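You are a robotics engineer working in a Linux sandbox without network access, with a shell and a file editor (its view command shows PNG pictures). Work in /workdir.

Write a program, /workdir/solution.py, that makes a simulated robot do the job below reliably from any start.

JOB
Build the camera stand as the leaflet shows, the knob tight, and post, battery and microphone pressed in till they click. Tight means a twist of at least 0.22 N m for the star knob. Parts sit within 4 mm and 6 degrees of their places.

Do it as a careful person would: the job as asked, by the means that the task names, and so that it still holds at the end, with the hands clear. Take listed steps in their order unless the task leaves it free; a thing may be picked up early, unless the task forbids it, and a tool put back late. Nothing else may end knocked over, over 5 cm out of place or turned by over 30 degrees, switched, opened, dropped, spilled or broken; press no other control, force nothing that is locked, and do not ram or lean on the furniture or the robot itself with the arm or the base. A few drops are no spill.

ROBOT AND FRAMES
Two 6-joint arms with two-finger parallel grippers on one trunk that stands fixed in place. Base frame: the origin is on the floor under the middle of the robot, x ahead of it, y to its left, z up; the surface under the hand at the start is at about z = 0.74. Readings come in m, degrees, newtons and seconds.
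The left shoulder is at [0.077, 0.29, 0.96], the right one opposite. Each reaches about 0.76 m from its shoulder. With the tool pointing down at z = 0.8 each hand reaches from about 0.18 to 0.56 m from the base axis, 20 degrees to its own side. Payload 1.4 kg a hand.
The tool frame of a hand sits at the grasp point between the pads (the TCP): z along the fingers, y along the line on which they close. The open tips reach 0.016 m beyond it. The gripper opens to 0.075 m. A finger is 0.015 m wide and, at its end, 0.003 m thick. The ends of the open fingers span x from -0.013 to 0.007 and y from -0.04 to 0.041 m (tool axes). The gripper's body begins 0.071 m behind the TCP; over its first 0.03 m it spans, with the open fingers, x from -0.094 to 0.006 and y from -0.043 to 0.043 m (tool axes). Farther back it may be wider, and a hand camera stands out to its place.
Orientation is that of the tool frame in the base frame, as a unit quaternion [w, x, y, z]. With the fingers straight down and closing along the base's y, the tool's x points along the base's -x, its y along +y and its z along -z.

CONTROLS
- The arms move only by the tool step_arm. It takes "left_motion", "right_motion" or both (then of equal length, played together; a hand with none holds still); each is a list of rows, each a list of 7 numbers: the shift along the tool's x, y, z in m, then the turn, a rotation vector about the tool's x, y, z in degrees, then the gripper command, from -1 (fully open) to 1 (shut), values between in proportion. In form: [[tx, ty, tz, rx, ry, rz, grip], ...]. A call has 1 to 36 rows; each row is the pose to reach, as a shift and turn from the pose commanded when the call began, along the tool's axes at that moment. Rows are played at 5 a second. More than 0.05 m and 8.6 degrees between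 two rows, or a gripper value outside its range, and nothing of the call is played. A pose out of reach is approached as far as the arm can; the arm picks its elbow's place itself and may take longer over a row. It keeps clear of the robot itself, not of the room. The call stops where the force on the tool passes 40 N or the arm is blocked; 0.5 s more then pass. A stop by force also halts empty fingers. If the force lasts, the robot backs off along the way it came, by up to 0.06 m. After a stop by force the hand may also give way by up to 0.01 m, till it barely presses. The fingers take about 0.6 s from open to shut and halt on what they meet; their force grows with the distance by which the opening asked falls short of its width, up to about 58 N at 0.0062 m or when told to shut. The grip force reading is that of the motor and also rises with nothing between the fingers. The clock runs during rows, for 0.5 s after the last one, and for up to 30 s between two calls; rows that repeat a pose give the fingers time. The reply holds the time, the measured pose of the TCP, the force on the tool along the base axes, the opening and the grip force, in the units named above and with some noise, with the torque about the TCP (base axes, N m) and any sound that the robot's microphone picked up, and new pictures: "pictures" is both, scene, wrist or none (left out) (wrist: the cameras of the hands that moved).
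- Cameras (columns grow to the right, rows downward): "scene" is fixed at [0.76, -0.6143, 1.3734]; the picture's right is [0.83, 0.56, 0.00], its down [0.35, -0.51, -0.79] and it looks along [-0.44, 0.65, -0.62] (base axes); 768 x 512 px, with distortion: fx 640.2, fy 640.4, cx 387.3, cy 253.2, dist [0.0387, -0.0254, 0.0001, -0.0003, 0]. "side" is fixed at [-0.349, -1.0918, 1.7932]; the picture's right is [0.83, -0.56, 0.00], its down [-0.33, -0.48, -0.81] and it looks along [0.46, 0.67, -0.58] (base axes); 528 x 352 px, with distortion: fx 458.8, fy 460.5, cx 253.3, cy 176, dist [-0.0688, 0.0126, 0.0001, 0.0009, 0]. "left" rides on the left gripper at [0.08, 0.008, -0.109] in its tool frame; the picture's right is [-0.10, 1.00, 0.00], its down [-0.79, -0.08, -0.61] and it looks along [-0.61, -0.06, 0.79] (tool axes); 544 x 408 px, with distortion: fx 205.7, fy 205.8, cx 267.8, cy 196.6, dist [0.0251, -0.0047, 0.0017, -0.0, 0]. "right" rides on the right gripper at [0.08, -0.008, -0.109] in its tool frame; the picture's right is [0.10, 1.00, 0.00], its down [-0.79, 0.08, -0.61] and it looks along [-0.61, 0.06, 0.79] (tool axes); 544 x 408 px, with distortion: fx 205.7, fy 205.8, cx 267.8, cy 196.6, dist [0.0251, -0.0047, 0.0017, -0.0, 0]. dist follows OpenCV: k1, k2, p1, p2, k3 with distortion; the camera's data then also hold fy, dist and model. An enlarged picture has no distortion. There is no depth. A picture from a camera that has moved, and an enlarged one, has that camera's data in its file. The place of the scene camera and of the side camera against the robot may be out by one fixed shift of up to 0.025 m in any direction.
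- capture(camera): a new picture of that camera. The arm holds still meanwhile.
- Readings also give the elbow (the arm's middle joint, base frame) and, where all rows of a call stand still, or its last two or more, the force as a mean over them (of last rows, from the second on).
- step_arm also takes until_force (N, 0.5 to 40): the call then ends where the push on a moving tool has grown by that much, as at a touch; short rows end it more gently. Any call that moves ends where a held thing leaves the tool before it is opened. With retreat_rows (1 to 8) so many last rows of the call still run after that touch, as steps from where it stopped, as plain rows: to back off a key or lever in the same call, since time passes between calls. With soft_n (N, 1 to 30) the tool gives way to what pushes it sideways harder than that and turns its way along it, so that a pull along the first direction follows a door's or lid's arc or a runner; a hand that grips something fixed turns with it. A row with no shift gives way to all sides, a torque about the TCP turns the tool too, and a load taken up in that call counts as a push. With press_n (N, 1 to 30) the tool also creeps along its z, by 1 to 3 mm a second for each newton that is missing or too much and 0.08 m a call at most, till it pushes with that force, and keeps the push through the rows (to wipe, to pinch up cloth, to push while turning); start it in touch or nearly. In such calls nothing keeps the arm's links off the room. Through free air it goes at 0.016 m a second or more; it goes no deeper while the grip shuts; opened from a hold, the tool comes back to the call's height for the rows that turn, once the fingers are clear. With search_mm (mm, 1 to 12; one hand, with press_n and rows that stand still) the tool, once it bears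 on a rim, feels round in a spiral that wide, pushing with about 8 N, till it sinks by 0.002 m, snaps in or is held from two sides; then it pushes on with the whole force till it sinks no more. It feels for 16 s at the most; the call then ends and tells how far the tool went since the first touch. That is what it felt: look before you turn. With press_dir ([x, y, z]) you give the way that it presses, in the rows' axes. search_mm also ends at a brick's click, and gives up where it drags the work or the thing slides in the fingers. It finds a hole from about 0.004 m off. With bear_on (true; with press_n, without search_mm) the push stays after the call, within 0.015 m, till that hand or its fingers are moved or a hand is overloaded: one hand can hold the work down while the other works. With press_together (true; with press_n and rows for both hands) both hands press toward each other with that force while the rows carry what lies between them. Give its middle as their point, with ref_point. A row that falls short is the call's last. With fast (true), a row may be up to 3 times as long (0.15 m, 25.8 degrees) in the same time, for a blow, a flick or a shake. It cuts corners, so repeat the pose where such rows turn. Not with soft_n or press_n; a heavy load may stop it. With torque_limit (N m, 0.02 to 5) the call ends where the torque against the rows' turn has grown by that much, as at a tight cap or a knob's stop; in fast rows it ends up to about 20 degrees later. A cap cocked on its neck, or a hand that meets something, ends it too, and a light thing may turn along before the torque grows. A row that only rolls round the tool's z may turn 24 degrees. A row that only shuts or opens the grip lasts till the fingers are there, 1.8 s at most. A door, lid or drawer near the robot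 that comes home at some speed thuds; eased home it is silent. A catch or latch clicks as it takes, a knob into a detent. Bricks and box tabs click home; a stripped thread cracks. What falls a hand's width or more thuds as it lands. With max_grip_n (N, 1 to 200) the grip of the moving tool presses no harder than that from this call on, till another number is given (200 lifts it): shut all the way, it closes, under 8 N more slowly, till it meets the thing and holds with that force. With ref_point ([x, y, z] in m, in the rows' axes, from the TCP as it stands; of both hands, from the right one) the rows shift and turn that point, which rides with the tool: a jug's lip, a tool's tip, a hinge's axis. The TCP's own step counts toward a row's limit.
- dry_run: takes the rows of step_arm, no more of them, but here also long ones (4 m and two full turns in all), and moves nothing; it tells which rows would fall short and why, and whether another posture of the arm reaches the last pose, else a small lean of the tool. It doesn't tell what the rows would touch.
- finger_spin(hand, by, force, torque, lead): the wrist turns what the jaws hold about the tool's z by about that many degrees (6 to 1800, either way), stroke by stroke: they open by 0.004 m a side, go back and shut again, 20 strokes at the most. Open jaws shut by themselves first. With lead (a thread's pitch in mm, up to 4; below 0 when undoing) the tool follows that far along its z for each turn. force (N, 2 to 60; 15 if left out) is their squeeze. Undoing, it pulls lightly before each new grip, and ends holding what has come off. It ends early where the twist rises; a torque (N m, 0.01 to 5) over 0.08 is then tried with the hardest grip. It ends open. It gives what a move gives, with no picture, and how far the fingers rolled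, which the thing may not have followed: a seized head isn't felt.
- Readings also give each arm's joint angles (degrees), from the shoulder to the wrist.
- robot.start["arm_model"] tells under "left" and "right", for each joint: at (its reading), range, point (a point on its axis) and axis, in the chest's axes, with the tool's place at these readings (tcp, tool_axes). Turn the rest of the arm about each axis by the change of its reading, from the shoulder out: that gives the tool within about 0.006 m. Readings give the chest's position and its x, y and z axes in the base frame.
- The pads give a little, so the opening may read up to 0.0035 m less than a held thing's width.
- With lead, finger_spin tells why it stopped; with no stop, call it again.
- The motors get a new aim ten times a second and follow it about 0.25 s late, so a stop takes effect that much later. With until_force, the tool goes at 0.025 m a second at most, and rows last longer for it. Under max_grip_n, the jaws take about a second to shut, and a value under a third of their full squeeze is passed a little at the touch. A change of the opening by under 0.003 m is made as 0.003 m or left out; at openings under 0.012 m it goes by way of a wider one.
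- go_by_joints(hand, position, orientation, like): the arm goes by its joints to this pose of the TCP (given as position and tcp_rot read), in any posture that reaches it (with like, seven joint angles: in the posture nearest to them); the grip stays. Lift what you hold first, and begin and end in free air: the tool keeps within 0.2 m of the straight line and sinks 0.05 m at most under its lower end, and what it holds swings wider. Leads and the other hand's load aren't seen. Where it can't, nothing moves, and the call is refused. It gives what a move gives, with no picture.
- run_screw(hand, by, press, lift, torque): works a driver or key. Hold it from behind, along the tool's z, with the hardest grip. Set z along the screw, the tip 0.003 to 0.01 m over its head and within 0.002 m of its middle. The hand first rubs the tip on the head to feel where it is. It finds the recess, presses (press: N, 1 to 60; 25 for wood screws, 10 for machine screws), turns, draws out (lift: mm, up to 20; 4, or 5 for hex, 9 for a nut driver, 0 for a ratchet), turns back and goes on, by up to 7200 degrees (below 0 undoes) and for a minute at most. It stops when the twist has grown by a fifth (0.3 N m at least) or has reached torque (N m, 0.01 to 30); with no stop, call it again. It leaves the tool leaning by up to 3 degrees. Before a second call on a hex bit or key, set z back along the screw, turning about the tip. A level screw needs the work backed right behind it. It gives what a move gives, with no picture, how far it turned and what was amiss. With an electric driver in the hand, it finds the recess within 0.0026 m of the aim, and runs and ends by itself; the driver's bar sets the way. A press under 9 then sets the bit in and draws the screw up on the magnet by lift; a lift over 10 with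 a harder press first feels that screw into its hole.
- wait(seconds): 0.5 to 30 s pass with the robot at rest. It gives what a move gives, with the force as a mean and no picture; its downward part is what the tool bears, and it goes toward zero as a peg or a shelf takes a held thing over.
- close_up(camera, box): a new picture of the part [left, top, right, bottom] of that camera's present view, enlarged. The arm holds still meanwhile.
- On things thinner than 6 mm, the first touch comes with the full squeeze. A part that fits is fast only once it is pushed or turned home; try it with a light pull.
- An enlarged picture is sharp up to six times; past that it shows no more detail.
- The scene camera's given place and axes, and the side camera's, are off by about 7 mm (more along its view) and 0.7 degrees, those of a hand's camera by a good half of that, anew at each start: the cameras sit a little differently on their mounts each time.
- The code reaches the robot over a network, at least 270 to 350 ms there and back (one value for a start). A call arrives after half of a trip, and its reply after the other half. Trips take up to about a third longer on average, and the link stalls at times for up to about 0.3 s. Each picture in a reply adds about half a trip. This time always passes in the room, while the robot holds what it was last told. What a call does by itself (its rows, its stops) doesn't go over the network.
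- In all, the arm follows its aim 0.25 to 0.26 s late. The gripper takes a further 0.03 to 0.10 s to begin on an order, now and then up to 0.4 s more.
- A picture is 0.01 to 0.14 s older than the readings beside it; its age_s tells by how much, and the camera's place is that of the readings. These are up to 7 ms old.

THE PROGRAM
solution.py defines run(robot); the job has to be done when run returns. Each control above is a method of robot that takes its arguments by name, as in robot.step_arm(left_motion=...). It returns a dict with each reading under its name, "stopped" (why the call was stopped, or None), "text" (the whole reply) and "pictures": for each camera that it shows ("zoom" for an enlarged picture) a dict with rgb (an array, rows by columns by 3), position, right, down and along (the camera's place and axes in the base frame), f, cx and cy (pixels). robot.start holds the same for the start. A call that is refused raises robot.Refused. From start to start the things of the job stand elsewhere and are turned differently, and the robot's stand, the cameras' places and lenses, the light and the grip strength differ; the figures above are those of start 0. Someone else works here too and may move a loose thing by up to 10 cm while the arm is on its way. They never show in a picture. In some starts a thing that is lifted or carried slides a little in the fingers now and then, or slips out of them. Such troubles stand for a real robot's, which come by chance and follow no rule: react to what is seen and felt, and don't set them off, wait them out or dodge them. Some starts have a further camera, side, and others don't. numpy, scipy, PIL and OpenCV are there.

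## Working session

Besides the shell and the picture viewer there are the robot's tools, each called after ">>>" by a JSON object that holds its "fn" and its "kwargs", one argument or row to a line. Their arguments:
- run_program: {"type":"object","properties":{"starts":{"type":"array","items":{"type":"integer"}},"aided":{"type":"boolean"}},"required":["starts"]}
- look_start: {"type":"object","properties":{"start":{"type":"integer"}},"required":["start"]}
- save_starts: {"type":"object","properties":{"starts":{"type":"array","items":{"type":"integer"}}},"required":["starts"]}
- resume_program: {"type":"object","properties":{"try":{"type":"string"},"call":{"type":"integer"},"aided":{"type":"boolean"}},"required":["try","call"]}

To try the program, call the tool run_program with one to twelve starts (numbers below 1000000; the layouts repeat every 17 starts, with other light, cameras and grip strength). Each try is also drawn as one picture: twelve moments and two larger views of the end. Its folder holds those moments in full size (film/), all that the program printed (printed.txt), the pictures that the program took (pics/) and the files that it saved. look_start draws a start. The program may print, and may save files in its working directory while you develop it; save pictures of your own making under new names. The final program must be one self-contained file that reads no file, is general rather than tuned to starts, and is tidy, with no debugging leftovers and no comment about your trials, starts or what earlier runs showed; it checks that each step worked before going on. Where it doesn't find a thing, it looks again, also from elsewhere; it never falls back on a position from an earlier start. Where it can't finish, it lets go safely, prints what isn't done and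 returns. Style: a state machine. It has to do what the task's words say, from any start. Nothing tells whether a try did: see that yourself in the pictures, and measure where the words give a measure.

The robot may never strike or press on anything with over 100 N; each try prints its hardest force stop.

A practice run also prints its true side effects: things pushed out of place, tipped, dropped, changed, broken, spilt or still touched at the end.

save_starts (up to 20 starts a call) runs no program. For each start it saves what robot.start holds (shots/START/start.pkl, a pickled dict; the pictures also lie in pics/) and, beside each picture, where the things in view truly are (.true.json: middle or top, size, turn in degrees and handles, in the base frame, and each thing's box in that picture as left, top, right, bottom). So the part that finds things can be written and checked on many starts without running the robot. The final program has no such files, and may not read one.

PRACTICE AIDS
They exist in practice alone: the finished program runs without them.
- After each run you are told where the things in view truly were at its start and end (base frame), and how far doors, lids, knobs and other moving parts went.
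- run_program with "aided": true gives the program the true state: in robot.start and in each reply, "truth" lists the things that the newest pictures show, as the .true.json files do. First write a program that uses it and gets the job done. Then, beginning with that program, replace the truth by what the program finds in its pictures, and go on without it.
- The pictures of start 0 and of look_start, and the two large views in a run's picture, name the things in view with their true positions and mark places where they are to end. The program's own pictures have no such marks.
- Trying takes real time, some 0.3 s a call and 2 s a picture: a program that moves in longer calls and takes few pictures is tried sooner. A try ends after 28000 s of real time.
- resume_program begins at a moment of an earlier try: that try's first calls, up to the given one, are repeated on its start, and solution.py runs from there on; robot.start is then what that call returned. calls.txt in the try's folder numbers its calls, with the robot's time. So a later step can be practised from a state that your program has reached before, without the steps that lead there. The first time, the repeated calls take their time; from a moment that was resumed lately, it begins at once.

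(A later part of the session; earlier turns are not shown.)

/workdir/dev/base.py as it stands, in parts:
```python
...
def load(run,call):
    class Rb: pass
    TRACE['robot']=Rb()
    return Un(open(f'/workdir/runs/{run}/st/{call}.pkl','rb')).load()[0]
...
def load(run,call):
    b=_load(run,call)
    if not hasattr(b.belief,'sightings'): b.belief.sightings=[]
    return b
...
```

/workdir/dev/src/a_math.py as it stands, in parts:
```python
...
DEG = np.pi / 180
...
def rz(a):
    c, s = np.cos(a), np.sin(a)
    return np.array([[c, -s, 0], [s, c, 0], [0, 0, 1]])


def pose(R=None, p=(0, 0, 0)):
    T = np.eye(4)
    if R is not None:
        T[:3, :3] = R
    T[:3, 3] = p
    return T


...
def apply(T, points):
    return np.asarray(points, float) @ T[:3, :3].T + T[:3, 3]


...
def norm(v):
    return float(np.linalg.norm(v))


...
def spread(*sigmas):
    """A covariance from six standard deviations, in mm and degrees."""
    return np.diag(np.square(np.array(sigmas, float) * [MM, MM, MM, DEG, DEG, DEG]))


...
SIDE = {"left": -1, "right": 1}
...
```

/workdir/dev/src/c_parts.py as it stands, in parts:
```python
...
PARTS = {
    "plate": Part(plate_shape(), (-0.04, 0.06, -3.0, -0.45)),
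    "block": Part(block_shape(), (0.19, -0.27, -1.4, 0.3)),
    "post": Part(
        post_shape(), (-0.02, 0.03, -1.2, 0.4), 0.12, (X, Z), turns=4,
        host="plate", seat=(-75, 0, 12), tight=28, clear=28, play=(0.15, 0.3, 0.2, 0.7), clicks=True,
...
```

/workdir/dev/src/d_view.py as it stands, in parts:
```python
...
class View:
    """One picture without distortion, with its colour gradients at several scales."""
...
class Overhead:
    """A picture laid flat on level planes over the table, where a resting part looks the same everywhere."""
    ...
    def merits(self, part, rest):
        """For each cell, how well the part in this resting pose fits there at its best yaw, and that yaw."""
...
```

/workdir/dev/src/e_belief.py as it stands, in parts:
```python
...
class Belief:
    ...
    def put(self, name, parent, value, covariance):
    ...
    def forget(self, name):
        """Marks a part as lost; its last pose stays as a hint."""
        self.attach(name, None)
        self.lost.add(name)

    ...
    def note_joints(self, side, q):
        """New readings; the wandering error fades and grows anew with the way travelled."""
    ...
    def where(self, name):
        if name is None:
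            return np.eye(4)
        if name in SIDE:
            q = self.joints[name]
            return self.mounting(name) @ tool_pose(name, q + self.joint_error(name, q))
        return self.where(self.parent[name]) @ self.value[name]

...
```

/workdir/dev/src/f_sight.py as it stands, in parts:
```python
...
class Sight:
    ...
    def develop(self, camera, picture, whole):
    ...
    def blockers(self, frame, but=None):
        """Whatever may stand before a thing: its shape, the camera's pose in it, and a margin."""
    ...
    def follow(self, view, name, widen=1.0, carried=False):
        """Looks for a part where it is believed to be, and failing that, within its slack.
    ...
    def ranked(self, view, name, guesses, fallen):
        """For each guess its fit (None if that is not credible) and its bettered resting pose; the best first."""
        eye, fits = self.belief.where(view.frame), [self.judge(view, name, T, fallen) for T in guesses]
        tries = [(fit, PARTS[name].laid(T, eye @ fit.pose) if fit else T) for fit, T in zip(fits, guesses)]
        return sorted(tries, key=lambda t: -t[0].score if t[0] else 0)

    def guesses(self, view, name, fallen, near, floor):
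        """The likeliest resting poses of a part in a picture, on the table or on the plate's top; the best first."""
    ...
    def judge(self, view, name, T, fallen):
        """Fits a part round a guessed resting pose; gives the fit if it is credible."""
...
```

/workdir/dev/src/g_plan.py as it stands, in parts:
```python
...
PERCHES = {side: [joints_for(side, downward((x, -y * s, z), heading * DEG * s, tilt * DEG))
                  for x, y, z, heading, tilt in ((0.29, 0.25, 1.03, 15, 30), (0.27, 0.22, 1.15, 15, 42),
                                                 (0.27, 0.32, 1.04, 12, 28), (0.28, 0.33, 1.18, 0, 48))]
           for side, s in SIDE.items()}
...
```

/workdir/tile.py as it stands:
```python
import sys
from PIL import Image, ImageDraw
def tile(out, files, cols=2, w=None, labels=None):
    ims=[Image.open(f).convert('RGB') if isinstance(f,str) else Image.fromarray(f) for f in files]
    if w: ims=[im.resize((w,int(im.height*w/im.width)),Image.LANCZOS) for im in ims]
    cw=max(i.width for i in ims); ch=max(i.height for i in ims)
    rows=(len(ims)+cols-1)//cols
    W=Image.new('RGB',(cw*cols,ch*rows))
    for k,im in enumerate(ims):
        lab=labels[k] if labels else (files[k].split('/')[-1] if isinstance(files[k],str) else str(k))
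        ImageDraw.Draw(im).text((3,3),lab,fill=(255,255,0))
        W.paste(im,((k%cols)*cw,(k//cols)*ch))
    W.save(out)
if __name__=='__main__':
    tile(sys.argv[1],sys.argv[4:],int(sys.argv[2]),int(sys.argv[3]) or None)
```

View /workdir/runs/040_start164/film.png

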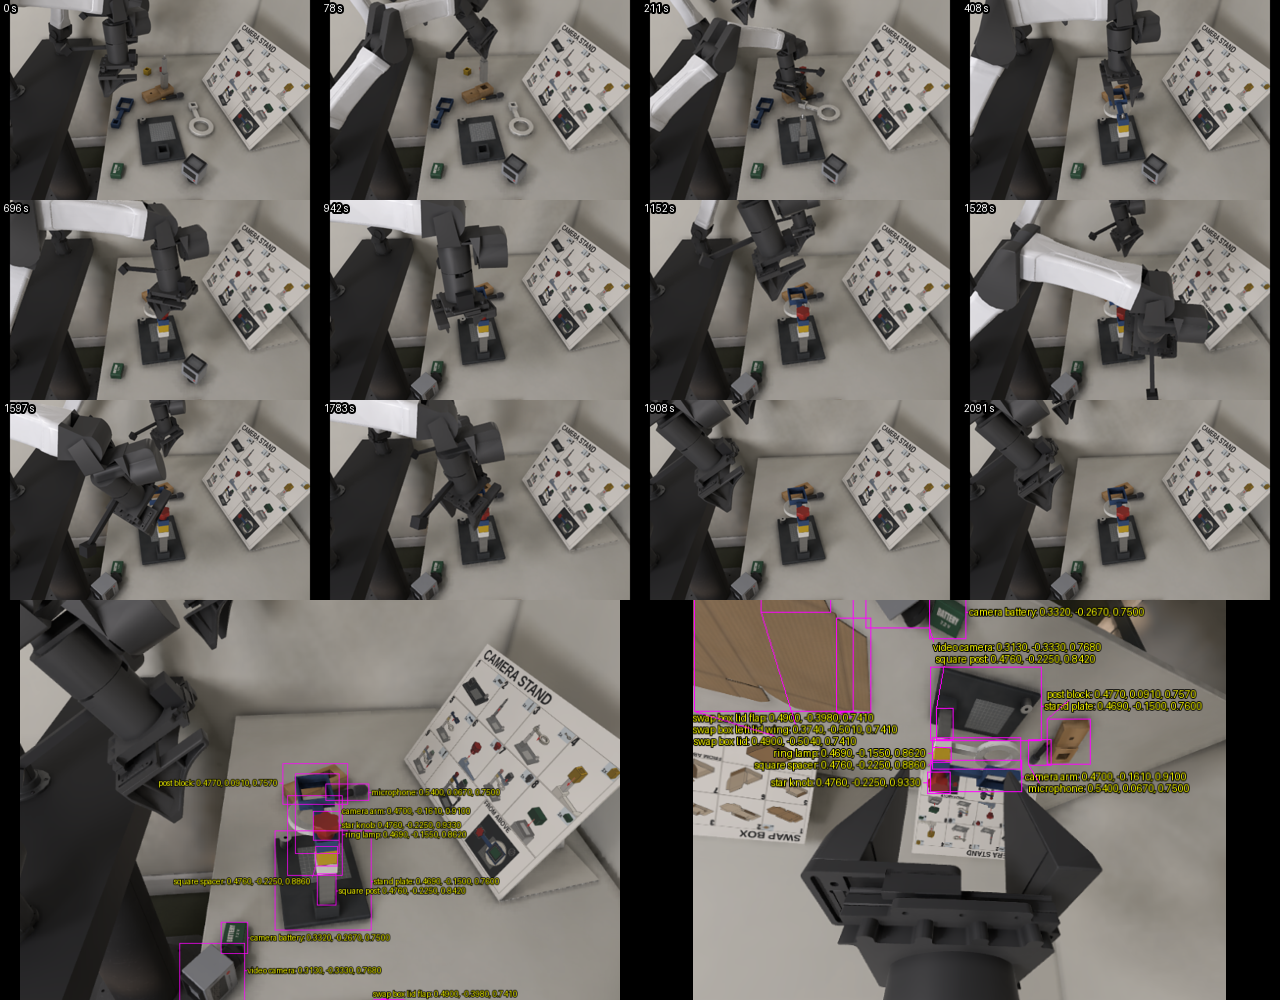

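```bash
cd /workdir; ls runs/040_start164/film; awk '$4!="close_up" && $4!="capture"' runs/040_start164/calls.txt | awk '$2>640 {printf "%s:%s:%s ", $1,$2,substr($4,1,4)}' | cut -c1-5200; echo; ls runs/040_start164/pics | grep -c png
```

```text
00_0s.png
01_78s.png
02_211s.png
03_408s.png
04_696s.png
05_942s.png
06_1152s.png
07_1528s.png
08_1597s.png
09_1783s.png
10_1908s.png
11_2091s.png
293:640.6:step 294:642.4:step 295:643.9:step 296:649.0:step 297:650.8:step 298:652.3:step 299:658.2:step 300:660.0:step 301:661.5:step 302:666.6:step 303:668.5:step 306:671.6:step 307:678.0:step 308:679.9:step 309:681.4:step 310:686.4:step 311:688.3:step 312:689.8:step 313:695.7:step 314:697.6:step 315:699.0:step 316:704.1:step 317:706.0:step 318:707.4:step 319:713.3:step 320:715.2:step 321:716.6:step 322:721.7:step 323:723.6:step 324:725.1:step 325:730.5:step 326:732.4:step 327:733.9:step 328:739.0:step 329:740.9:step 332:744.0:step 333:749.9:step 334:751.8:step 335:753.3:step 336:758.4:step 337:760.2:step 338:762.2:step 339:768.0:step 340:770.3:step 341:772.6:step 342:774.0:step 343:778.9:step 344:780.8:step 345:782.3:step 346:784.5:step 347:786.8:step 348:788.9:step 349:791.0:step 350:793.0:step 351:795.1:step 352:797.2:step 353:798.9:step 354:800.4:step 355:802.6:step 362:809.4:step 363:815.2:step 364:817.6:step 368:821.8:step 370:827.2:step 372:831.7:step 374:836.2:step 376:838.7:step 377:840.2:step 378:841.7:wait 379:844.0:step 381:847.5:step 382:853.9:step 383:855.8:step 387:860.6:step 389:865.8:step 391:867.9:step 392:870.0:step 395:878.9:step 399:885.3:step 400:886.6:step 401:888.0:step 402:891.1:step 408:896.3:step 409:901.8:step 410:904.5:step 414:909.4:step 416:914.5:step 418:916.7:step 419:918.7:step 422:923.4:step 423:924.9:wait 424:925.9:go_b 425:927.3:wait 426:929.0:step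 427:931.3:step 435:948.7:step 437:952.4:step 439:957.2:step 441:960.6:step 442:963.6:step 448:970.5:step 453:975.2:wait 454:977.5:step 459:984.2:step 497:1054.7:step 508:1076.0:step 516:1089.8:step 524:1102.2:step 532:1116.4:step 540:1137.5:step 550:1156.4:step 558:1170.7:step 566:1183.6:step 574:1197.1:step 584:1219.0:step 590:1230.5:step 601:1252.6:step 603:1257.8:step 605:1262.7:step 607:1268.8:step 609:1275.1:step 611:1280.0:step 613:1292.8:wait 614:1295.0:step 619:1301.5:step 620:1304.5:step 657:1367.7:step 666:1383.7:step 674:1398.1:step 682:1409.2:step 690:1421.0:step 700:1436.2:step 710:1452.3:step 721:1475.8:step 729:1487.7:step 737:1499.6:step 746:1516.2:step 752:1528.3:step 763:1552.9:step 765:1558.0:step 767:1563.2:step 769:1569.9:step 771:1577.2:step 773:1582.4:step 775:1594.0:wait 776:1596.3:step 781:1602.5:step 782:1605.4:step 817:1663.8:step 829:1685.5:step 839:1701.5:step 846:1712.2:step 854:1723.9:step 864:1739.4:step 874:1755.6:step 885:1780.2:step 893:1792.0:step 901:1804.5:step 912:1829.3:step 918:1840.5:step 931:1863.2:step 932:1866.1:step 934:1868.7:step 935:1871.6:step 937:1875.2:step 939:1878.7:step 941:1895.2:wait 942:1897.5:step 947:1904.8:step 948:1907.5:step 983:1965.1:step 993:1982.0:step 1000:1993.8:step 1006:2003.7:step 1014:2016.6:step 1024:2035.6:step 1039:2055.2:step 1041:2058.8:step 1043:2062.4:step 1045:2083.4:wait 1046:2085.7:step 1047:2088.8:step 1048:2091.1:step 

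726
```

```bash
cd /workdir/dev; sed -n 140,340p src/f_sight.py; sed -n '420,462p;598,622p' ../runs/040_start164/calls.txt | awk '{printf "%s:%s:%s ", $1,$2,substr($4,1,5)}'
```

```text
        if moved:
            fit, good = moved, True
        trace_fit(self, view, name, match, fit, expected, good, None)  #dev
        if not good:
            return False if well_seen else None
        self.belief.loosen(name, spread(*SETTLED))
        self.take_in(view, name, fit)
        return True

    def catch_shift(self, match, name, expected, covariance, least, widen):
        """A fit within the part's slack that scores more than `least`, unless other cameras have just gainsaid it."""
        belief, (loose, slack) = self.belief, self.slack(name)
        A = widen * adjoint(belief.between(name, loose)[0])
        fit = match.locate(expected, covariance + A @ slack @ A.T)
        if not (self.credible(match, fit, 0.5) and fit.share_seen > 0.25 and fit.score > least):
            return None
        before = belief.snapshot()
        belief.reconsider(loose, widen ** 2 * slack)
        trace("  shifted", name, loose, match.view.camera, "gate %.1f" % belief.surprise(match.view.frame, name, *fit.measurement()), "least %.2f wide %.2f" % (least, fit.score))  #dev
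        if belief.surprise(match.view.frame, name, *fit.measurement()) < CONTRADICTION:
            return fit
        belief.restore(before)
        return None

    def catch_slide(self, match, name, expected, covariance, fit):
        """A fit that betters this one, with a held part lower down between the pads: long edges hide such a slide."""
        belief = self.belief
        down, across = -belief.where(name)[2, :3], belief.value[name][1, :3]
        down = np.r_[unit(down - (down @ across) * across), 0, 0, 0]
        leeway = np.outer(down, down) * (2.5 * MM) ** 2
        fits = [match.locate(expected @ twist(slide * down), covariance + leeway) for slide in SLIDES]
        best = max((f for f in fits if self.credible(match, f, 0.5) and f.count > 0.8 * fit.count),
                   key=lambda f: f.score, default=fit)
        slide = untwist(inv(expected) @ best.pose) @ down
        if best.score < fit.score + (0.05 if name == "post" else 0.12) or slide < 4 * MM:
            return None
        trace("  slid", match.view.camera, name, round(fit.score, 2), round(best.score, 2), round(slide * 1e3, 1))  #dev
        belief.value[name] = belief.value[name] @ twist(slide * down)
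        belief.loosen(name, leeway + self.slack(name)[1] / 4)
        return best

    def misses(self, view, name):
        """Whether a part should be in plain sight in a picture, and does not show there."""
        match = self.matcher(view, name)
        expected, covariance = self.belief.doubt(view.frame, name)
        match.samples(expected)
        return (match.in_sight > 0.6 * match.possible
                and not self.credible(match, match.locate(expected, 2 * covariance + spread(*SETTLED)), 0.35))

    @staticmethod
    def credible(match, fit, least):
        return (fit is not None and fit.count >= 25 and fit.score > least + 4 / fit.count and fit.surprise < 5
                and (match.tint_share(fit.pose) > 0.35 or match.shows_accent(fit.pose)))

    def read_mark(self, camera, name):
        """Tells the marked face of a part from the plain one opposite, and turns the belief round if need be."""
        part = PARTS[name]
        view = self.in_sight(camera, name) > 0.3 and self.snap(camera, self.corners(name))
        if not (view and self.follow(view, name)):
            return
        reverse = part.flip if len(part.likenesses) > len(part.turns) else part.turns[1]
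        middle, width, height = part.mark
        face = middle + list(product(np.linspace(-1, 1, 15), np.linspace(-1, 1, 9))) @ np.array([width, height])
        match, T = self.matcher(view, name), self.belief.between(view.frame, name)[0]
        for sign, S in ((1, T), (-1, T @ reverse)):
            points = apply(S, face)
            facing = -unit(points.mean(0)) @ S[:3, :3] @ unit(np.cross(width, height))
            pixels = view.project(points[match.unblocked(points)])
            if facing > 0.25 and len(pixels) > 0.6 * len(face) and np.ptp(pixels, axis=0).min() > 14:
                low, high = np.percentile(view.at(view.colours, pixels).mean(1), (8, 92))
                self.marks[name] += sign * facing * np.clip((high - low - MARK_CONTRAST) / 0.25, -1, 1)
                trace("mark", name, sign, round(high - low, 2), round(self.marks[name], 2), camera, round(facing, 2))  #dev
        if self.marks[name] < 0:
            self.belief.relabel(name, reverse)
            self.marks[name] *= -1

    def corners(self, name):
        return apply(self.belief.where(name), PARTS[name].shape.corners)

    def in_sight(self, camera, name):
        """The share of a part's edges that a camera can see now."""
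        frame = self.frames[camera]
        match = Match(self.lenses[camera], PARTS[name].shape, self.blockers(frame, name))
        match.samples(self.belief.between(frame, name)[0])
        return match.in_sight / match.possible

    def look(self, camera, names, points=None, border=0.02, widen=1.0, carried=False):
        """Takes an enlarged picture of some points (or of the first part) and follows the parts in it."""
        if self.in_sight(camera, names[0]) < 0.12:
            return dict.fromkeys(names)
        view = self.snap(camera, self.corners(names[0]) if points is None else points, border)
        return {name: view and self.follow(view, name, widen, carried) for name in names if name in self.belief}

    def confirm(self, name, cameras, enough=1, **options):
        """Looks at a part with one camera after another, till enough of them have seen it; answers as follow does."""
        results = []
        for camera in cameras:
            if camera in self.frames and results.count(True) < enough:
                results.append(self.look(camera, [name], **options)[name])
        return True if True in results else False if False in results else None

    def overview(self, camera):
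        """A whole picture, with the largest known parts followed in it."""
        view = self.snap(camera)
        for name in ("plate", "block"):
            if name in self.belief:
                self.follow(view, name)
        return view

    def seek(self, view, name, fallen=False, near=None, strict=False):
        """Seeks a part in a whole picture, and makes sure of it in an enlarged one and with other cameras.

        It lies as it was laid out, or (fallen) in any pose, and perhaps on the plate or leaning on something.
        """
        part, belief, guesses = PARTS[name], self.belief, []
        for floor in [0.0] + [PLATE_TOP] * (fallen and name in STEPS and "plate" in belief):
            guesses += self.guesses(view, name, fallen, near, floor)
        guesses += [T @ pose(rz(np.pi)) for T in guesses if name not in STEPS]
        tries, best = self.ranked(view, name, guesses, fallen), None
        for fit, T in tries[:2 + (len(tries) > 2 and tries[2][0] is not None)]:
            if best is None or (fit and best[1].score < SURE_SCORE):
                close = self.snap(view.camera, apply(T, part.shape.corners), 0.035)
                fit, T = self.ranked(close, name, [T], fallen)[0] if close else (None, T)
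                if fit and fallen:
                    fit, T = self.ranked(close, name, [T] + part.tumbled(T), fallen)[0]
                if fit and fit.score > (best[1].score if best else FAIR_SCORE):
                    best = close, fit, T
        if best is None:
            return False
        before, verdicts, score = belief.snapshot(), [], best[1].score
        self.adopt(name, *best, fallen)
        for camera in self.frames:
            if camera != view.camera and True not in verdicts:
                verdicts.append(self.look(camera, [name], border=0.03, widen=0)[name])
        trace("verdicts", name, round(score, 2), verdicts, "up", belief.where(name)[2, :3])  #dev
        score += 0.2 - 0.08 * verdicts.count(False) if True in verdicts else -0.15 * verdicts.count(False)
        if score < (SURE_SCORE if strict else FAIR_SCORE):
            belief.restore(before)
        return name in belief

    def ranked(self, view, name, guesses, fallen):
        """For each guess its fit (None if that is not credible) and its bettered resting pose; the best first."""
        eye, fits = self.belief.where(view.frame), [self.judge(view, name, T, fallen) for T in guesses]
        tries = [(fit, PARTS[name].laid(T, eye @ fit.pose) if fit else T) for fit, T in zip(fits, guesses)]
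        return sorted(tries, key=lambda t: -t[0].score if t[0] else 0)

    def guesses(self, view, name, fallen, near, floor):
        """The likeliest resting poses of a part in a picture, on the table or on the plate's top; the best first."""
        part, eye = PARTS[name], self.belief.where(view.frame)
        flat, results = Overhead(view, eye, self.blockers(view.frame, name), floor), []
        allowed = np.ones(flat.open.shape, bool) if near is None else np.linalg.norm(flat.GRID - near, axis=2) < NEARBY
        if floor:
            allowed &= (np.abs(apply(inv(self.belief.where("plate")), flat.GRID)[..., :2]) < (0.11, 0.08)).all(2)
        for rest in part.rests if fallen else part.rests[:1]:
            merits, yaws = flat.merits(part, rest)
            merits[~allowed] = 0
            for _ in range(4):
                v, u = np.unravel_index(merits.argmax(), merits.shape)
                results.append((merits[v, u], pose(rz(yaws[v, u]), flat.GRID[v, u] + floor * Z) @ rest))
                cv2.circle(merits, (int(u), int(v)), 7, 0, -1)
        results.sort(key=lambda r: -r[0])
        trace("guesses", view.camera, name, floor, [(round(float(m), 2), (T[:2, 3] * 1e3).round().tolist()) for m, T in results[:4]])  #dev
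        results = [T for merit, T in results if merit > max(0.6 * results[0][0], 0.1)]
        if fallen and near is not None and name in self.belief.lost:
            T = part.dropped(self.belief.where(name), TABLE + floor)
            if np.any(allowed & (np.linalg.norm(flat.GRID - near, axis=2) < flat.CELL)):
                results.insert(0, T)
        return [T for T in results if self.free(name, T, 0.3 if fallen else 0.1)][:4 + fallen]

    def free(self, name, T, overlap):
        """Whether a part could be there without more than this share of it running through another."""
        points = apply(T, PARTS[name].shape.inner)
        return all((PARTS[thing].shape.distance(apply(inv(self.belief.where(thing)), points)) < -MM).mean() < overlap
                   for thing in self.known() if thing != name and self.belief.root(thing) != name)

    def judge(self, view, name, T, fallen):
        """Fits a part round a guessed resting pose; gives the fit if it is credible."""
        match, eye = self.matcher(view, name), self.belief.where(view.frame)
        leeway = spread(7, 7, 4, 7, 7, 10) if fallen else spread(4, 4, 0.3, 0.3, 0.3, 6)
        covariance = (about(T, apply(T, PARTS[name].shape.centre), leeway)
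                      + adjoint(inv(T)) @ self.belief.doubt(view.frame, None)[1] @ adjoint(inv(T)).T)
        fit = match.locate(inv(eye) @ T, covariance)
        good = (self.credible(match, fit, 0.4) and fit.share_seen > 0.45
                and (match.shows_accent(fit.pose) if match.accent else np.any(match.tints(fit.pose) > 0.35)))
        trace_fit(self, view, name, match, fit, inv(eye) @ T, good, "judge")  #dev
        return fit if good else None

    def adopt(self, name, view, fit, T, fallen):
        """Takes a part as resting about as T says, and seen as the fit says."""
        covariance = ON_TABLE + fallen * spread(0, 0, 4, 7, 7, 0)
        self.belief.put(name, None, T, about(T, apply(T, PARTS[name].shape.centre), covariance))
        self.take_in(view, name, fit)
        if name in self.marks:
            self.marks[name] = 0.0
420:919.1:close 421:920.3:close 422:923.4:step_ 423:924.9:wait 424:925.9:go_by 425:927.3:wait 426:929.0:step_ 427:931.3:step_ 428:931.6:captu 429:936.0:close 430:941.0:close 431:941.6:captu 432:942.2:close 433:943.0:close 434:943.6:close 435:948.7:step_ 436:949.0:close 437:952.4:step_ 438:952.8:close 439:957.2:step_ 440:957.5:close 441:960.6:step_ 442:963.6:step_ 443:964.1:captu 444:964.9:close 445:965.6:close 446:966.3:close 447:967.2:close 448:970.5:step_ 449:970.9:close 450:971.7:close 451:972.5:close 452:973.3:close 453:975.2:wait 454:977.5:step_ 455:977.9:captu 456:978.6:captu 457:980.0:close 458:980.8:close 459:984.2:step_ 460:984.5:captu 461:985.2:captu 462:985.9:captu 598:1245.2:captu 599:1245.8:close 600:1246.5:close 601:1252.6:step_ 602:1253.0:close 603:1257.8:step_ 604:1258.2:close 605:1262.7:step_ 606:1263.1:close 607:1268.8:step_ 608:1269.2:close 609:1275.1:step_ 610:1275.5:close 611:1280.0:step_ 612:1280.3:close 613:1292.8:wait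 614:1295.0:step_ 615:1295.4:captu 616:1296.1:captu 617:1297.2:close 618:1298.2:close 619:1301.5:step_ 620:1304.5:step_ 621:1304.8:captu 622:1305.6:captu 
```

```bash
cd /workdir/dev; cat > n6.py <<'EOF'
from base import *
import re
R='/workdir/runs/040_start164'
calls=[l.split() for l in open(R+'/calls.txt') if l[0].isdigit()]
pics=sorted(glob.glob(R+'/pics/*.png'),key=lambda f:int(os.path.basename(f).split('_')[0]))
k=0;m={}
for c in calls:
    if c[3] in('capture','close_up'): k+=1;m[int(c[0])]=k
print(k,pics[-1])
for c in list(range(427,470))+list(range(598,622))+list(range(925,945)):
    if c in m: print(c,[os.path.basename(p) for p in pics if int(os.path.basename(p).split('_')[0])==m[c]],end=' ')
EOF
python3 n6.py; grep -n "== choose camera" ../runs/036_start130/log.txt
```

```text
722 /workdir/runs/040_start164/pics/1099_zoom.png
428 [] 429 [] 430 ['192_zoom.png'] 431 ['193_zoom.png'] 432 ['194_scene.png'] 433 [] 434 [] 436 ['197_right.png'] 438 ['198_zoom.png'] 440 ['199_zoom.png'] 443 [] 444 ['201_zoom.png'] 445 [] 446 ['203_zoom.png'] 447 [] 449 [] 450 [] 451 ['207_zoom.png'] 452 ['208_zoom.png'] 455 [] 456 ['210_right.png'] 457 ['211_zoom.png'] 458 ['212_zoom.png'] 460 [] 461 ['214_zoom.png'] 462 ['215_zoom.png'] 463 [] 464 [] 465 [] 466 [] 467 [] 468 [] 469 [] 598 [] 599 [] 600 [] 602 [] 604 [] 606 [] 608 ['345_zoom.png'] 610 ['346_zoom.png'] 612 [] 615 [] 616 [] 617 [] 618 [] 621 [] 925 [] 926 ['623_right.png'] 927 ['624_zoom.png'] 928 ['625_zoom.png'] 929 ['626_zoom.png'] 930 ['627_zoom.png'] 933 ['628_zoom.png'] 936 ['629_zoom.png'] 938 ['630_zoom.png'] 940 ['631_zoom.png'] 943 [] 944 [] 523:766 == choose camera call 351
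552:808 == choose camera call 372
582:862 == choose camera call 398
```

```bash
cd /workdir/dev; cat > n6.py <<'EOF'
from base import *
R='/workdir/runs/040_start164'
calls=[l.split() for l in open(R+'/calls.txt') if l[0].isdigit()]
pics=sorted(glob.glob(R+'/pics/*.png'),key=lambda f:int(os.path.basename(f).split('_')[0]))[4:]
m=dict(zip([int(c[0]) for c in calls if c[3] in('capture','close_up')],pics))
if __name__=='__main__':
    want=[int(a) for a in sys.argv[2:]]
    print([(c,os.path.basename(m[c])) for c in want])
    os.system(f'cd /workdir; python3 tile.py view/v.png 4 {sys.argv[1]} '+' '.join(m[c] for c in want))
EOF
python3 n6.py 380 428 429 430 431 432 440 443 444 449 455 456 457 460 461 462 463
```

```text
[(428, '473_scene.png'), (429, '474_zoom.png'), (430, '475_zoom.png'), (431, '476_scene.png'), (432, '477_zoom.png'), (440, '485_zoom.png'), (443, '488_right.png'), (444, '489_zoom.png'), (449, '494_zoom.png'), (455, '500_scene.png'), (456, '501_scene.png'), (457, '502_zoom.png'), (460, '505_scene.png'), (461, '506_right.png'), (462, '507_left.png'), (463, '508_side.png')]
```

View /workdir/view/v.png

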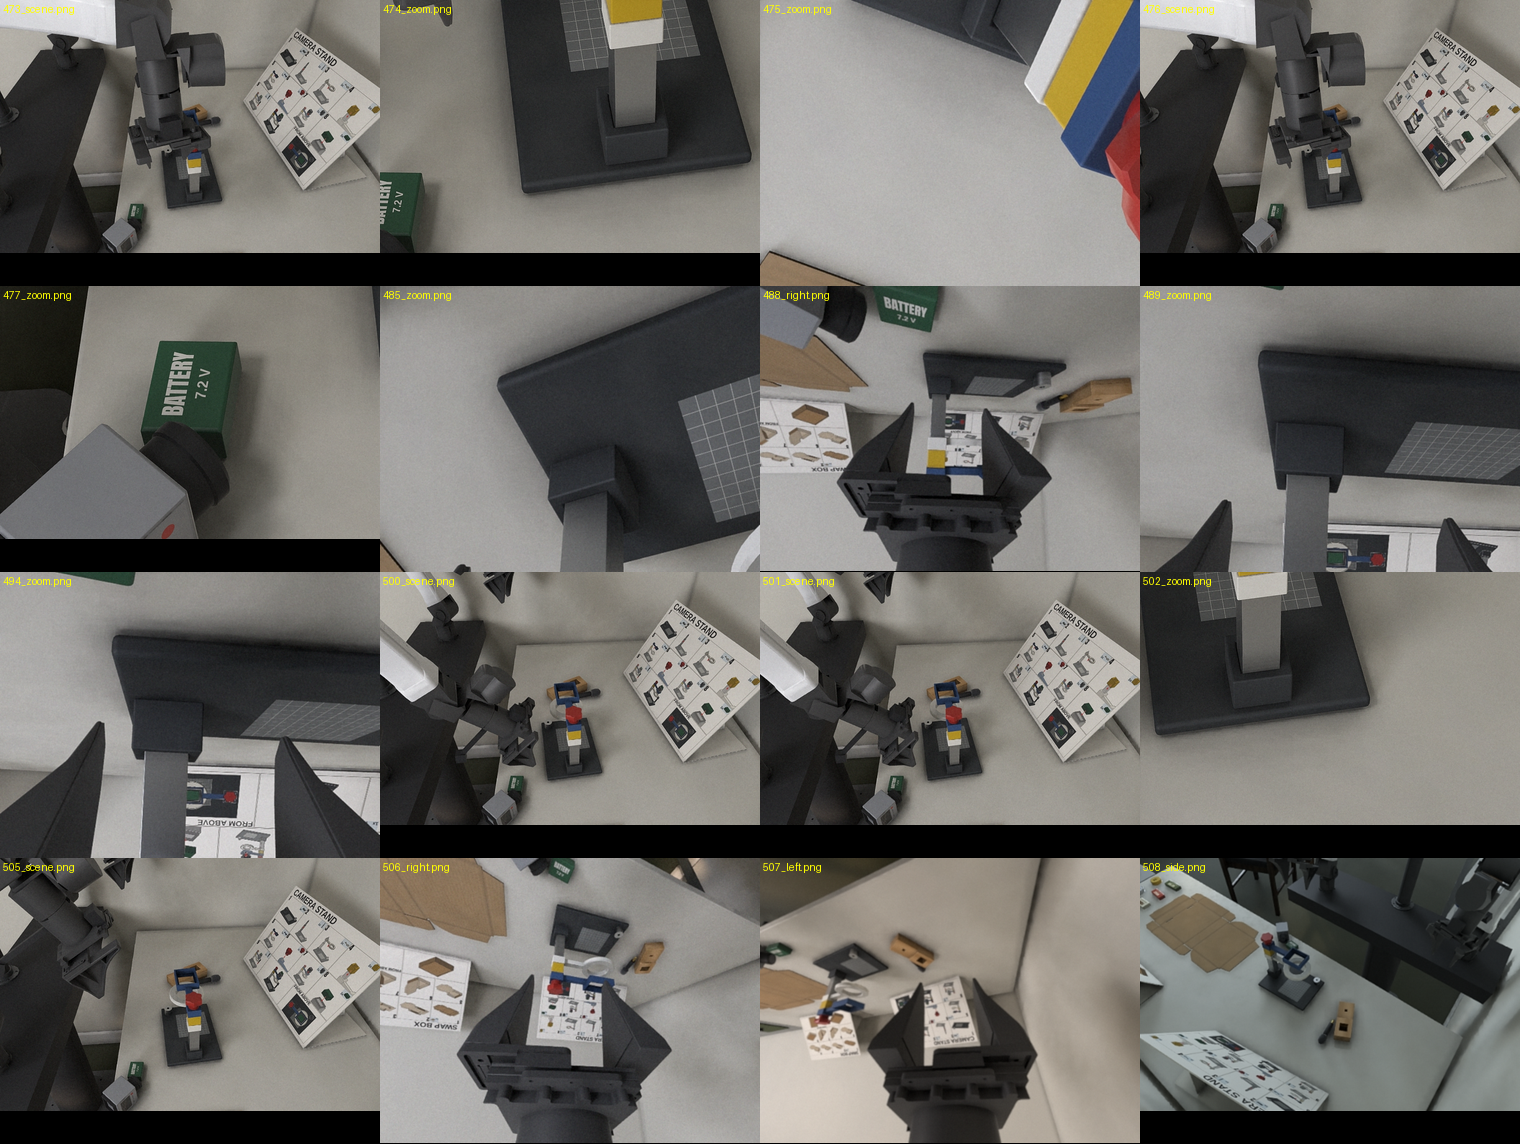

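```bash
cd /workdir/dev; python3 n6.py 380 598 599 600 602 606 612 761 762 764 774 929 930 933 940 1038 1040; grep -n "class Overhead" -A75 src/d_view.py
```

```text
[(598, '647_scene.png'), (599, '648_zoom.png'), (600, '649_zoom.png'), (602, '651_zoom.png'), (606, '655_zoom.png'), (612, '661_zoom.png'), (761, '813_zoom.png'), (762, '814_zoom.png'), (764, '816_zoom.png'), (774, '826_zoom.png'), (929, '983_zoom.png'), (930, '984_zoom.png'), (933, '987_zoom.png'), (940, '994_zoom.png'), (1038, '1093_zoom.png'), (1040, '1095_zoom.png')]
290:class Overhead:
291-    """A picture laid flat on level planes over the table, where a resting part looks the same everywhere."""
292-
293-    CELL, RIM = 3 * MM, 48
294-    GRID = np.stack(np.meshgrid(np.arange(0.12, 0.84, CELL), np.arange(-0.5, 0.54, CELL), [TABLE]), -1)[:, :, 0]
295-
296-    def __init__(self, view, eye, blockers, floor=0.0):
297-        self.view, self.eye, self.floor, self.layers = view, eye, floor, {}
298-        coarse = apply(inv(eye), self.GRID[::3, ::3] + (floor + 12 * MM) * Z)
299-        blockers = [(shape, back, margin + 4 * MM) for shape, back, margin in blockers]
300-        seen = Match(view, None, blockers).unblocked(coarse.reshape(-1, 3)).reshape(coarse.shape[:2])
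301-        self.open = np.kron(seen, np.ones((3, 3), np.float32))[:self.GRID.shape[0], :self.GRID.shape[1]]
302-        depth = np.median(coarse[seen][:, 2]) if seen.any() else 1.0
303-        self.level = int(np.clip(np.round(np.log2(0.8 * self.CELL * view.f / depth)), 0, 4))
304-
305-    def layer(self, height, tint=None):
306-        """The edge maps on the plane at this height over the floor, or the map of a tint."""
307-        key = round((self.floor + height) / (4 * MM)), tint
308-        if key not in self.layers:
309-            pixels = self.view.project(apply(inv(self.eye), self.GRID + key[0] * 4 * MM * Z))
310-            valid = self.view.inside(pixels)
311-            pixels = pixels.clip(-9, 9999).astype(np.float32)
312-            if tint:
313-                maps = cv2.remap(self.view.tint_map(tint), pixels, None, cv2.INTER_LINEAR)[None]
314-            else:
315-                flat = cv2.remap(self.view.image(self.level), pixels / 2 ** self.level, None, cv2.INTER_LINEAR,
316-                                 borderMode=cv2.BORDER_REPLICATE)
317-                maps = edges_of(*gradients_of(flat, 0.5, valid))
318-            self.layers[key] = np.pad(maps * (valid * self.open), ((0, 0), (self.RIM,) * 2, (self.RIM,) * 2))
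319-        return self.layers[key]
320-
321-    def merits(self, part, rest):
322-        """For each cell, how well the part in this resting pose fits there at its best yaw, and that yaw."""
323-        shape, (rows, columns) = part.shape, self.open.shape
324-        points, along, _, seen = shape.contour(apply(inv(rest), 2 * Z))
325-        points, along = apply(rest, points[seen]), along[seen] @ rest[:3, :3].T
326-        upper = np.flatnonzero(points[:, 2] > 4 * MM)
327-        upper = upper[np.linspace(0, len(upper) - 1, min(len(upper), 56)).astype(int)]
328-        points, normals = points[upper], np.cross(along[upper], Z)
329-        inner = apply(rest, shape.inner[np.linspace(0, len(shape.inner) - 1, 17).astype(int)])
330-        tinted, in_sight = self.layer(np.median(inner[:, 2]), part.tint)[0], np.pad(self.open, self.RIM)
331-        around = np.vstack([points + 11 * MM * normals, points - 11 * MM * normals]) * [1, 1, 0]
332-        around = around[~shape.hides(apply(inv(rest), 2 * Z), apply(inv(rest), around), 8 * MM)]
333-        around = around[np.linspace(0, len(around) - 1, 20).astype(int)]
334-        if self.floor:
335-            bare = np.ones_like(in_sight) - (np.hypot(*part.tint[:2]) > 0.2) * tinted
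336-        else:
337-            bare = self.layer(np.median(inner[:, 2]), TABLE_TINT)[0] * (1 - part.stands_out * tinted)
338-            bare += 0.6 * (1 - in_sight)
339-        if part.accent:
340-            spots = apply(rest, part.accent[0])
341-            accent = cv2.dilate(self.layer(spots[0, 2], part.accent[1])[0], np.ones((3, 3)))
342-
343-        def gather(maps, places):
344-            total = np.zeros((rows, columns), np.float32)
345-            for image, (u, v) in zip(maps, np.round(places[:, :2] / self.CELL).astype(int) + self.RIM):
346-                total += image[v:v + rows, u:u + columns]
347-            return total / len(places)
348-
349-        period = part.period(rest)
350-        best, yaws = np.full((rows, columns), -1, np.float32), np.zeros((rows, columns))
351-        for yaw in np.linspace(0, period, int(period * max(shape.radius / (7 * MM), 5)), endpoint=False):
352-            R = rz(yaw).T
353-            edges = gather([self.layer(z)[b] for z, b in zip(points[:, 2], direction_bins(normals @ R))], points @ R)
354-            share = np.maximum(gather([in_sight] * len(inner), inner @ R), 0.7)
355-            merit = (edges + 0.08) * (0.25 + gather([tinted] * len(inner), inner @ R) / share) / share
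356-            merit *= np.minimum(gather([bare] * len(around), around @ R) + 0.15, 1) ** 2
357-            if part.accent:
358-                merit *= 0.3 + gather([accent] * len(spots), spots @ R)
359-            yaws[merit > best] = yaw
360-            best = np.maximum(best, merit)
361-        return best, yaws
```

View /workdir/view/v.png

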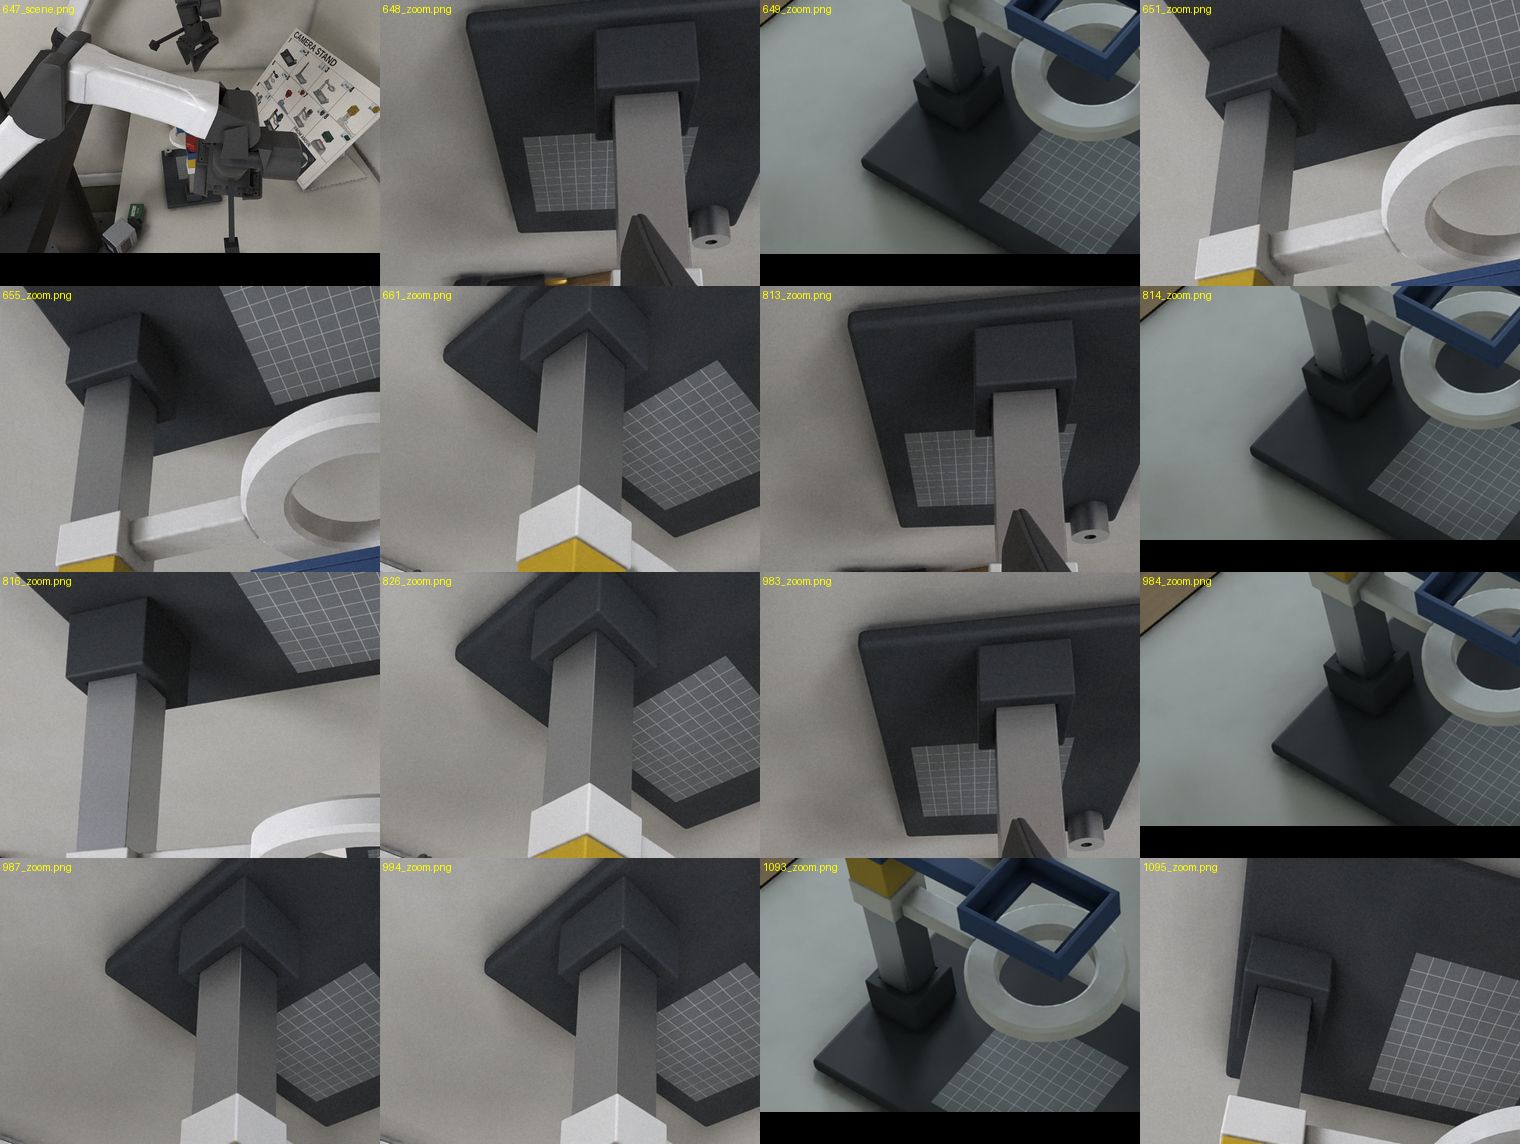

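```bash
cd /workdir/dev; cat > n7.py <<'EOF'
from n6 import *
from PIL import Image
def pic(c):
    d=json.load(open(m[c][:-3]+'json'));d['rgb']=np.array(Image.open(m[c]).convert('RGB'));return d
def setup():
    b=load('036_start130',398);B=b.belief;S=b.sight
    for s in SIDE: B.note_joints(s,PERCHES[s][0])
    for cam,c in (('scene',460),('side',463)):
        v=S.lenses[cam]=View(pic(c));B.put(cam,None,v.stated_pose,spread(14,14,18,.6,.6,.6))
    B.put('plate',None,pose(rz(95*DEG),(.469,-.15,.74)),spread(.5,.5,.3,.1,.1,.5))
    B.put('battery',None,pose(rz(85*DEG),(.332,-.267,.74)),spread(1,1,.3,.1,.1,1))
    B.forget('camera');S.whites={}
    for cam,c in (('scene',460),('side',463)):
        v=S.develop(cam,pic(c),True)
        for n in ('plate','block','plate','arm'): S.follow(v,n,0)
    return b
if __name__=='__main__':
    print(json.load(open(m[460][:-3]+'json')))
    b=setup();B=b.belief;S=b.sight;TRACE['file']=sys.stdout
    for cam,c in (('scene',460),('side',463)):
        v=S.develop(cam,pic(c),True)
        g=S.guesses(v,'camera',True,None,0.0)
        for fit,T in S.ranked(v,'camera',g,True): print(fit and fit.score,apply(T,PARTS['camera'].shape.centre)*1e3,T[2,:3])
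        fl=Overhead(v,B.where(v.frame),S.blockers(v.frame,'camera'))
        near=np.linalg.norm(fl.GRID-[.313,-.333,.74],axis=2)<.025
        for r in PARTS['camera'].rests:
            me,y=fl.merits(PARTS['camera'],r);me=me*near;i=np.unravel_index(me.argmax(),me.shape);print('  near truth',r[2,:3],round(float(me[i]),3),fl.GRID[i]*1e3,round(y[i]/DEG))
            S.judge(v,'camera',pose(rz(y[i]),fl.GRID[i])@r,True)
EOF
python3 n7.py 2>&1 | cut -c1-260; awk '$4=="step_arm" && $1>459 && $1<602 {printf "%s ",$1}' ../runs/040_start164/calls.txt
```

```text
{'position': [0.4282, -0.6759, 1.3939], 'right': [0.9974, -0.0722, 0.0], 'down': [-0.0463, -0.6393, -0.7675], 'along': [0.0554, 0.7655, -0.641], 'f': 583.7, 'cx': 387.3, 'cy': 253.2, 'fy': 583.9, 'dist': [0.0387, -0.0254, 0.0001, -0.0003, 0], 'model': 'radial'
0 guesses scene camera 0.0 [(0.72, [566.0, 65.0]), (0.7, [478.0, -240.0]), (0.69, [478.0, -245.0]), (0.61, [317.0, -139.0])]
0   fit 1 scene camera BAD s0.16 n404 seen0.87 sur1.7 tint0.98 c0.00 [-6.1 -3.3 -1.3] [ -1.8  -1.3 -11.5] judge
0   fit 1 scene camera OK  s0.61 n354 seen0.75 sur2.8 tint0.99 c0.00 [ 0.3 17.2  5.1] [-0.2 -0.5 -0.5] judge
0   fit 1 scene camera OK  s0.56 n338 seen0.93 sur2.0 tint0.99 c0.00 [ 1.5 13.2  1.9] [ 4.  -0.2 -2.2] judge
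0   fit 1 scene camera BAD s0.37 n468 seen0.98 sur0.7 tint0.98 c0.00 [ 0.9 -2.1 -1.1] [ 1.1  0.6 -4.9] judge
0   fit 1 scene camera BAD s0.36 n369 seen0.94 sur0.9 tint0.89 c0.00 [ 0.3  4.6 -1. ] [-1.8 -0.4  3.8] judge
0.6069464019170717 [ 435.35 -227.77  763.  ] [0. 1. 0.]
0.561600686727283 [ 436.46 -237.67  768.  ] [1. 0. 0.]
None [558.  22. 768.] [1. 0. 0.]
None [ 360. -131.  763.] [0. 1. 0.]
None [ 369. -230.  763.] [0. 1. 0.]
  near truth [0. 0. 1.] 0.201 [ 321. -350.  740.] 139
0   fit 1 scene camera BAD s0.30 n391 seen0.87 sur1.6 tint0.99 c0.00 [-7.5 -4.6 -0.5] [ 3.8 -5.6 -1.6] judge
  near truth [1. 0. 0.] 0.411 [ 333. -320.  740.] 176
0   fit 1 scene camera BAD s0.19 n429 seen1.00 sur2.5 tint0.98 c0.00 [-3.3 -6.  -0.2] [  6.1   8.9 -16.3] judge
  near truth [0. 1. 0.] 0.428 [ 312. -332.  740.] 144
0   fit 1 scene camera OK  s0.47 n331 seen0.78 sur1.9 tint1.00 c0.00 [-1.2 -1.5 -1.5] [-6.9 -9.7 -8.5] judge
  near truth [ 0.  0. -1.] 0.269 [ 315. -347.  740.] 139
0   fit 1 scene camera BAD s0.35 n247 seen0.84 sur1.4 tint1.00 c0.00 [-5.2  2.  -0.6] [ 7.6  1.9 -3.1] judge
0 guesses side camera 0.0 [(0.73, [528.0, -99.0]), (0.63, [478.0, -47.0]), (0.62, [177.0, 359.0]), (0.61, [386.0, -151.0])]
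0   fit 2 side camera BAD s0.33 n427 seen1.00 sur3.4 tint0.98 c0.00 [-16.4 -16.    2.2] [-11.2  -0.7  -2.8] judge
0   fit 2 side camera BAD s0.34 n254 seen1.00 sur3.8 tint0.93 c0.00 [-10.9  -6.8   0. ] [-16.5  19.1   2.8] judge
0   fit 2 side camera BAD s0.30 n306 seen1.00 sur0.8 tint0.95 c0.00 [-0.  -3.2 -1. ] [ 3.7  0.5 -3.9] judge
0   fit 2 side camera BAD s0.25 n215 seen0.68 sur2.2 tint0.87 c0.00 [-0.  -3.   2.8] [  1.6 -14.9  -1.9] judge
0   fit 2 side camera BAD s0.36 n428 seen1.00 sur1.2 tint0.95 c0.00 [-1.2 -0.3  2.3] [ 4.4 -0.9 -8.7] judge
None [522. -56. 763.] [0. 1. 0.]
None [522. -44. 768.] [1. 0. 0.]
None [177. 403. 763.] [0. 1. 0.]
None [ 342. -149.  763.] [0. 1. 0.]
None [186. 400. 768.] [1. 0. 0.]
  near truth [0. 0. 1.] 0.322 [ 327. -320.  740.] 41
0   fit 2 side camera OK  s0.42 n404 seen1.00 sur1.1 tint1.00 c0.00 [-5.5 -2.9  2.3] [-2.2 -1.2  2.3] judge
  near truth [1. 0. 0.] 0.445 [ 306. -341.  740.] 56
0   fit 2 side camera OK  s0.61 n245 seen1.00 sur0.8 tint1.00 c0.00 [ 2.9  0.  -0.7] [-2.1  0.8 -7.1] judge
  near truth [0. 1. 0.] 0.382 [ 297. -350.  740.] 136
0   fit 2 side camera OK  s0.43 n255 seen1.00 sur1.2 tint0.96 c0.00 [ 6.8 -3.1 -1.8] [-3.1  0.2  2. ] judge
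  near truth [ 0.  0. -1.] 0.351 [ 315. -332.  740.] 49
0   fit 2 side camera BAD s0.39 n242 seen0.98 sur0.4 tint0.96 c0.00 [ 0.2 -0.6 -1.2] [-1.5  0.3 -2. ] judge
497 508 516 524 532 540 550 558 566 574 584 590 601 
```

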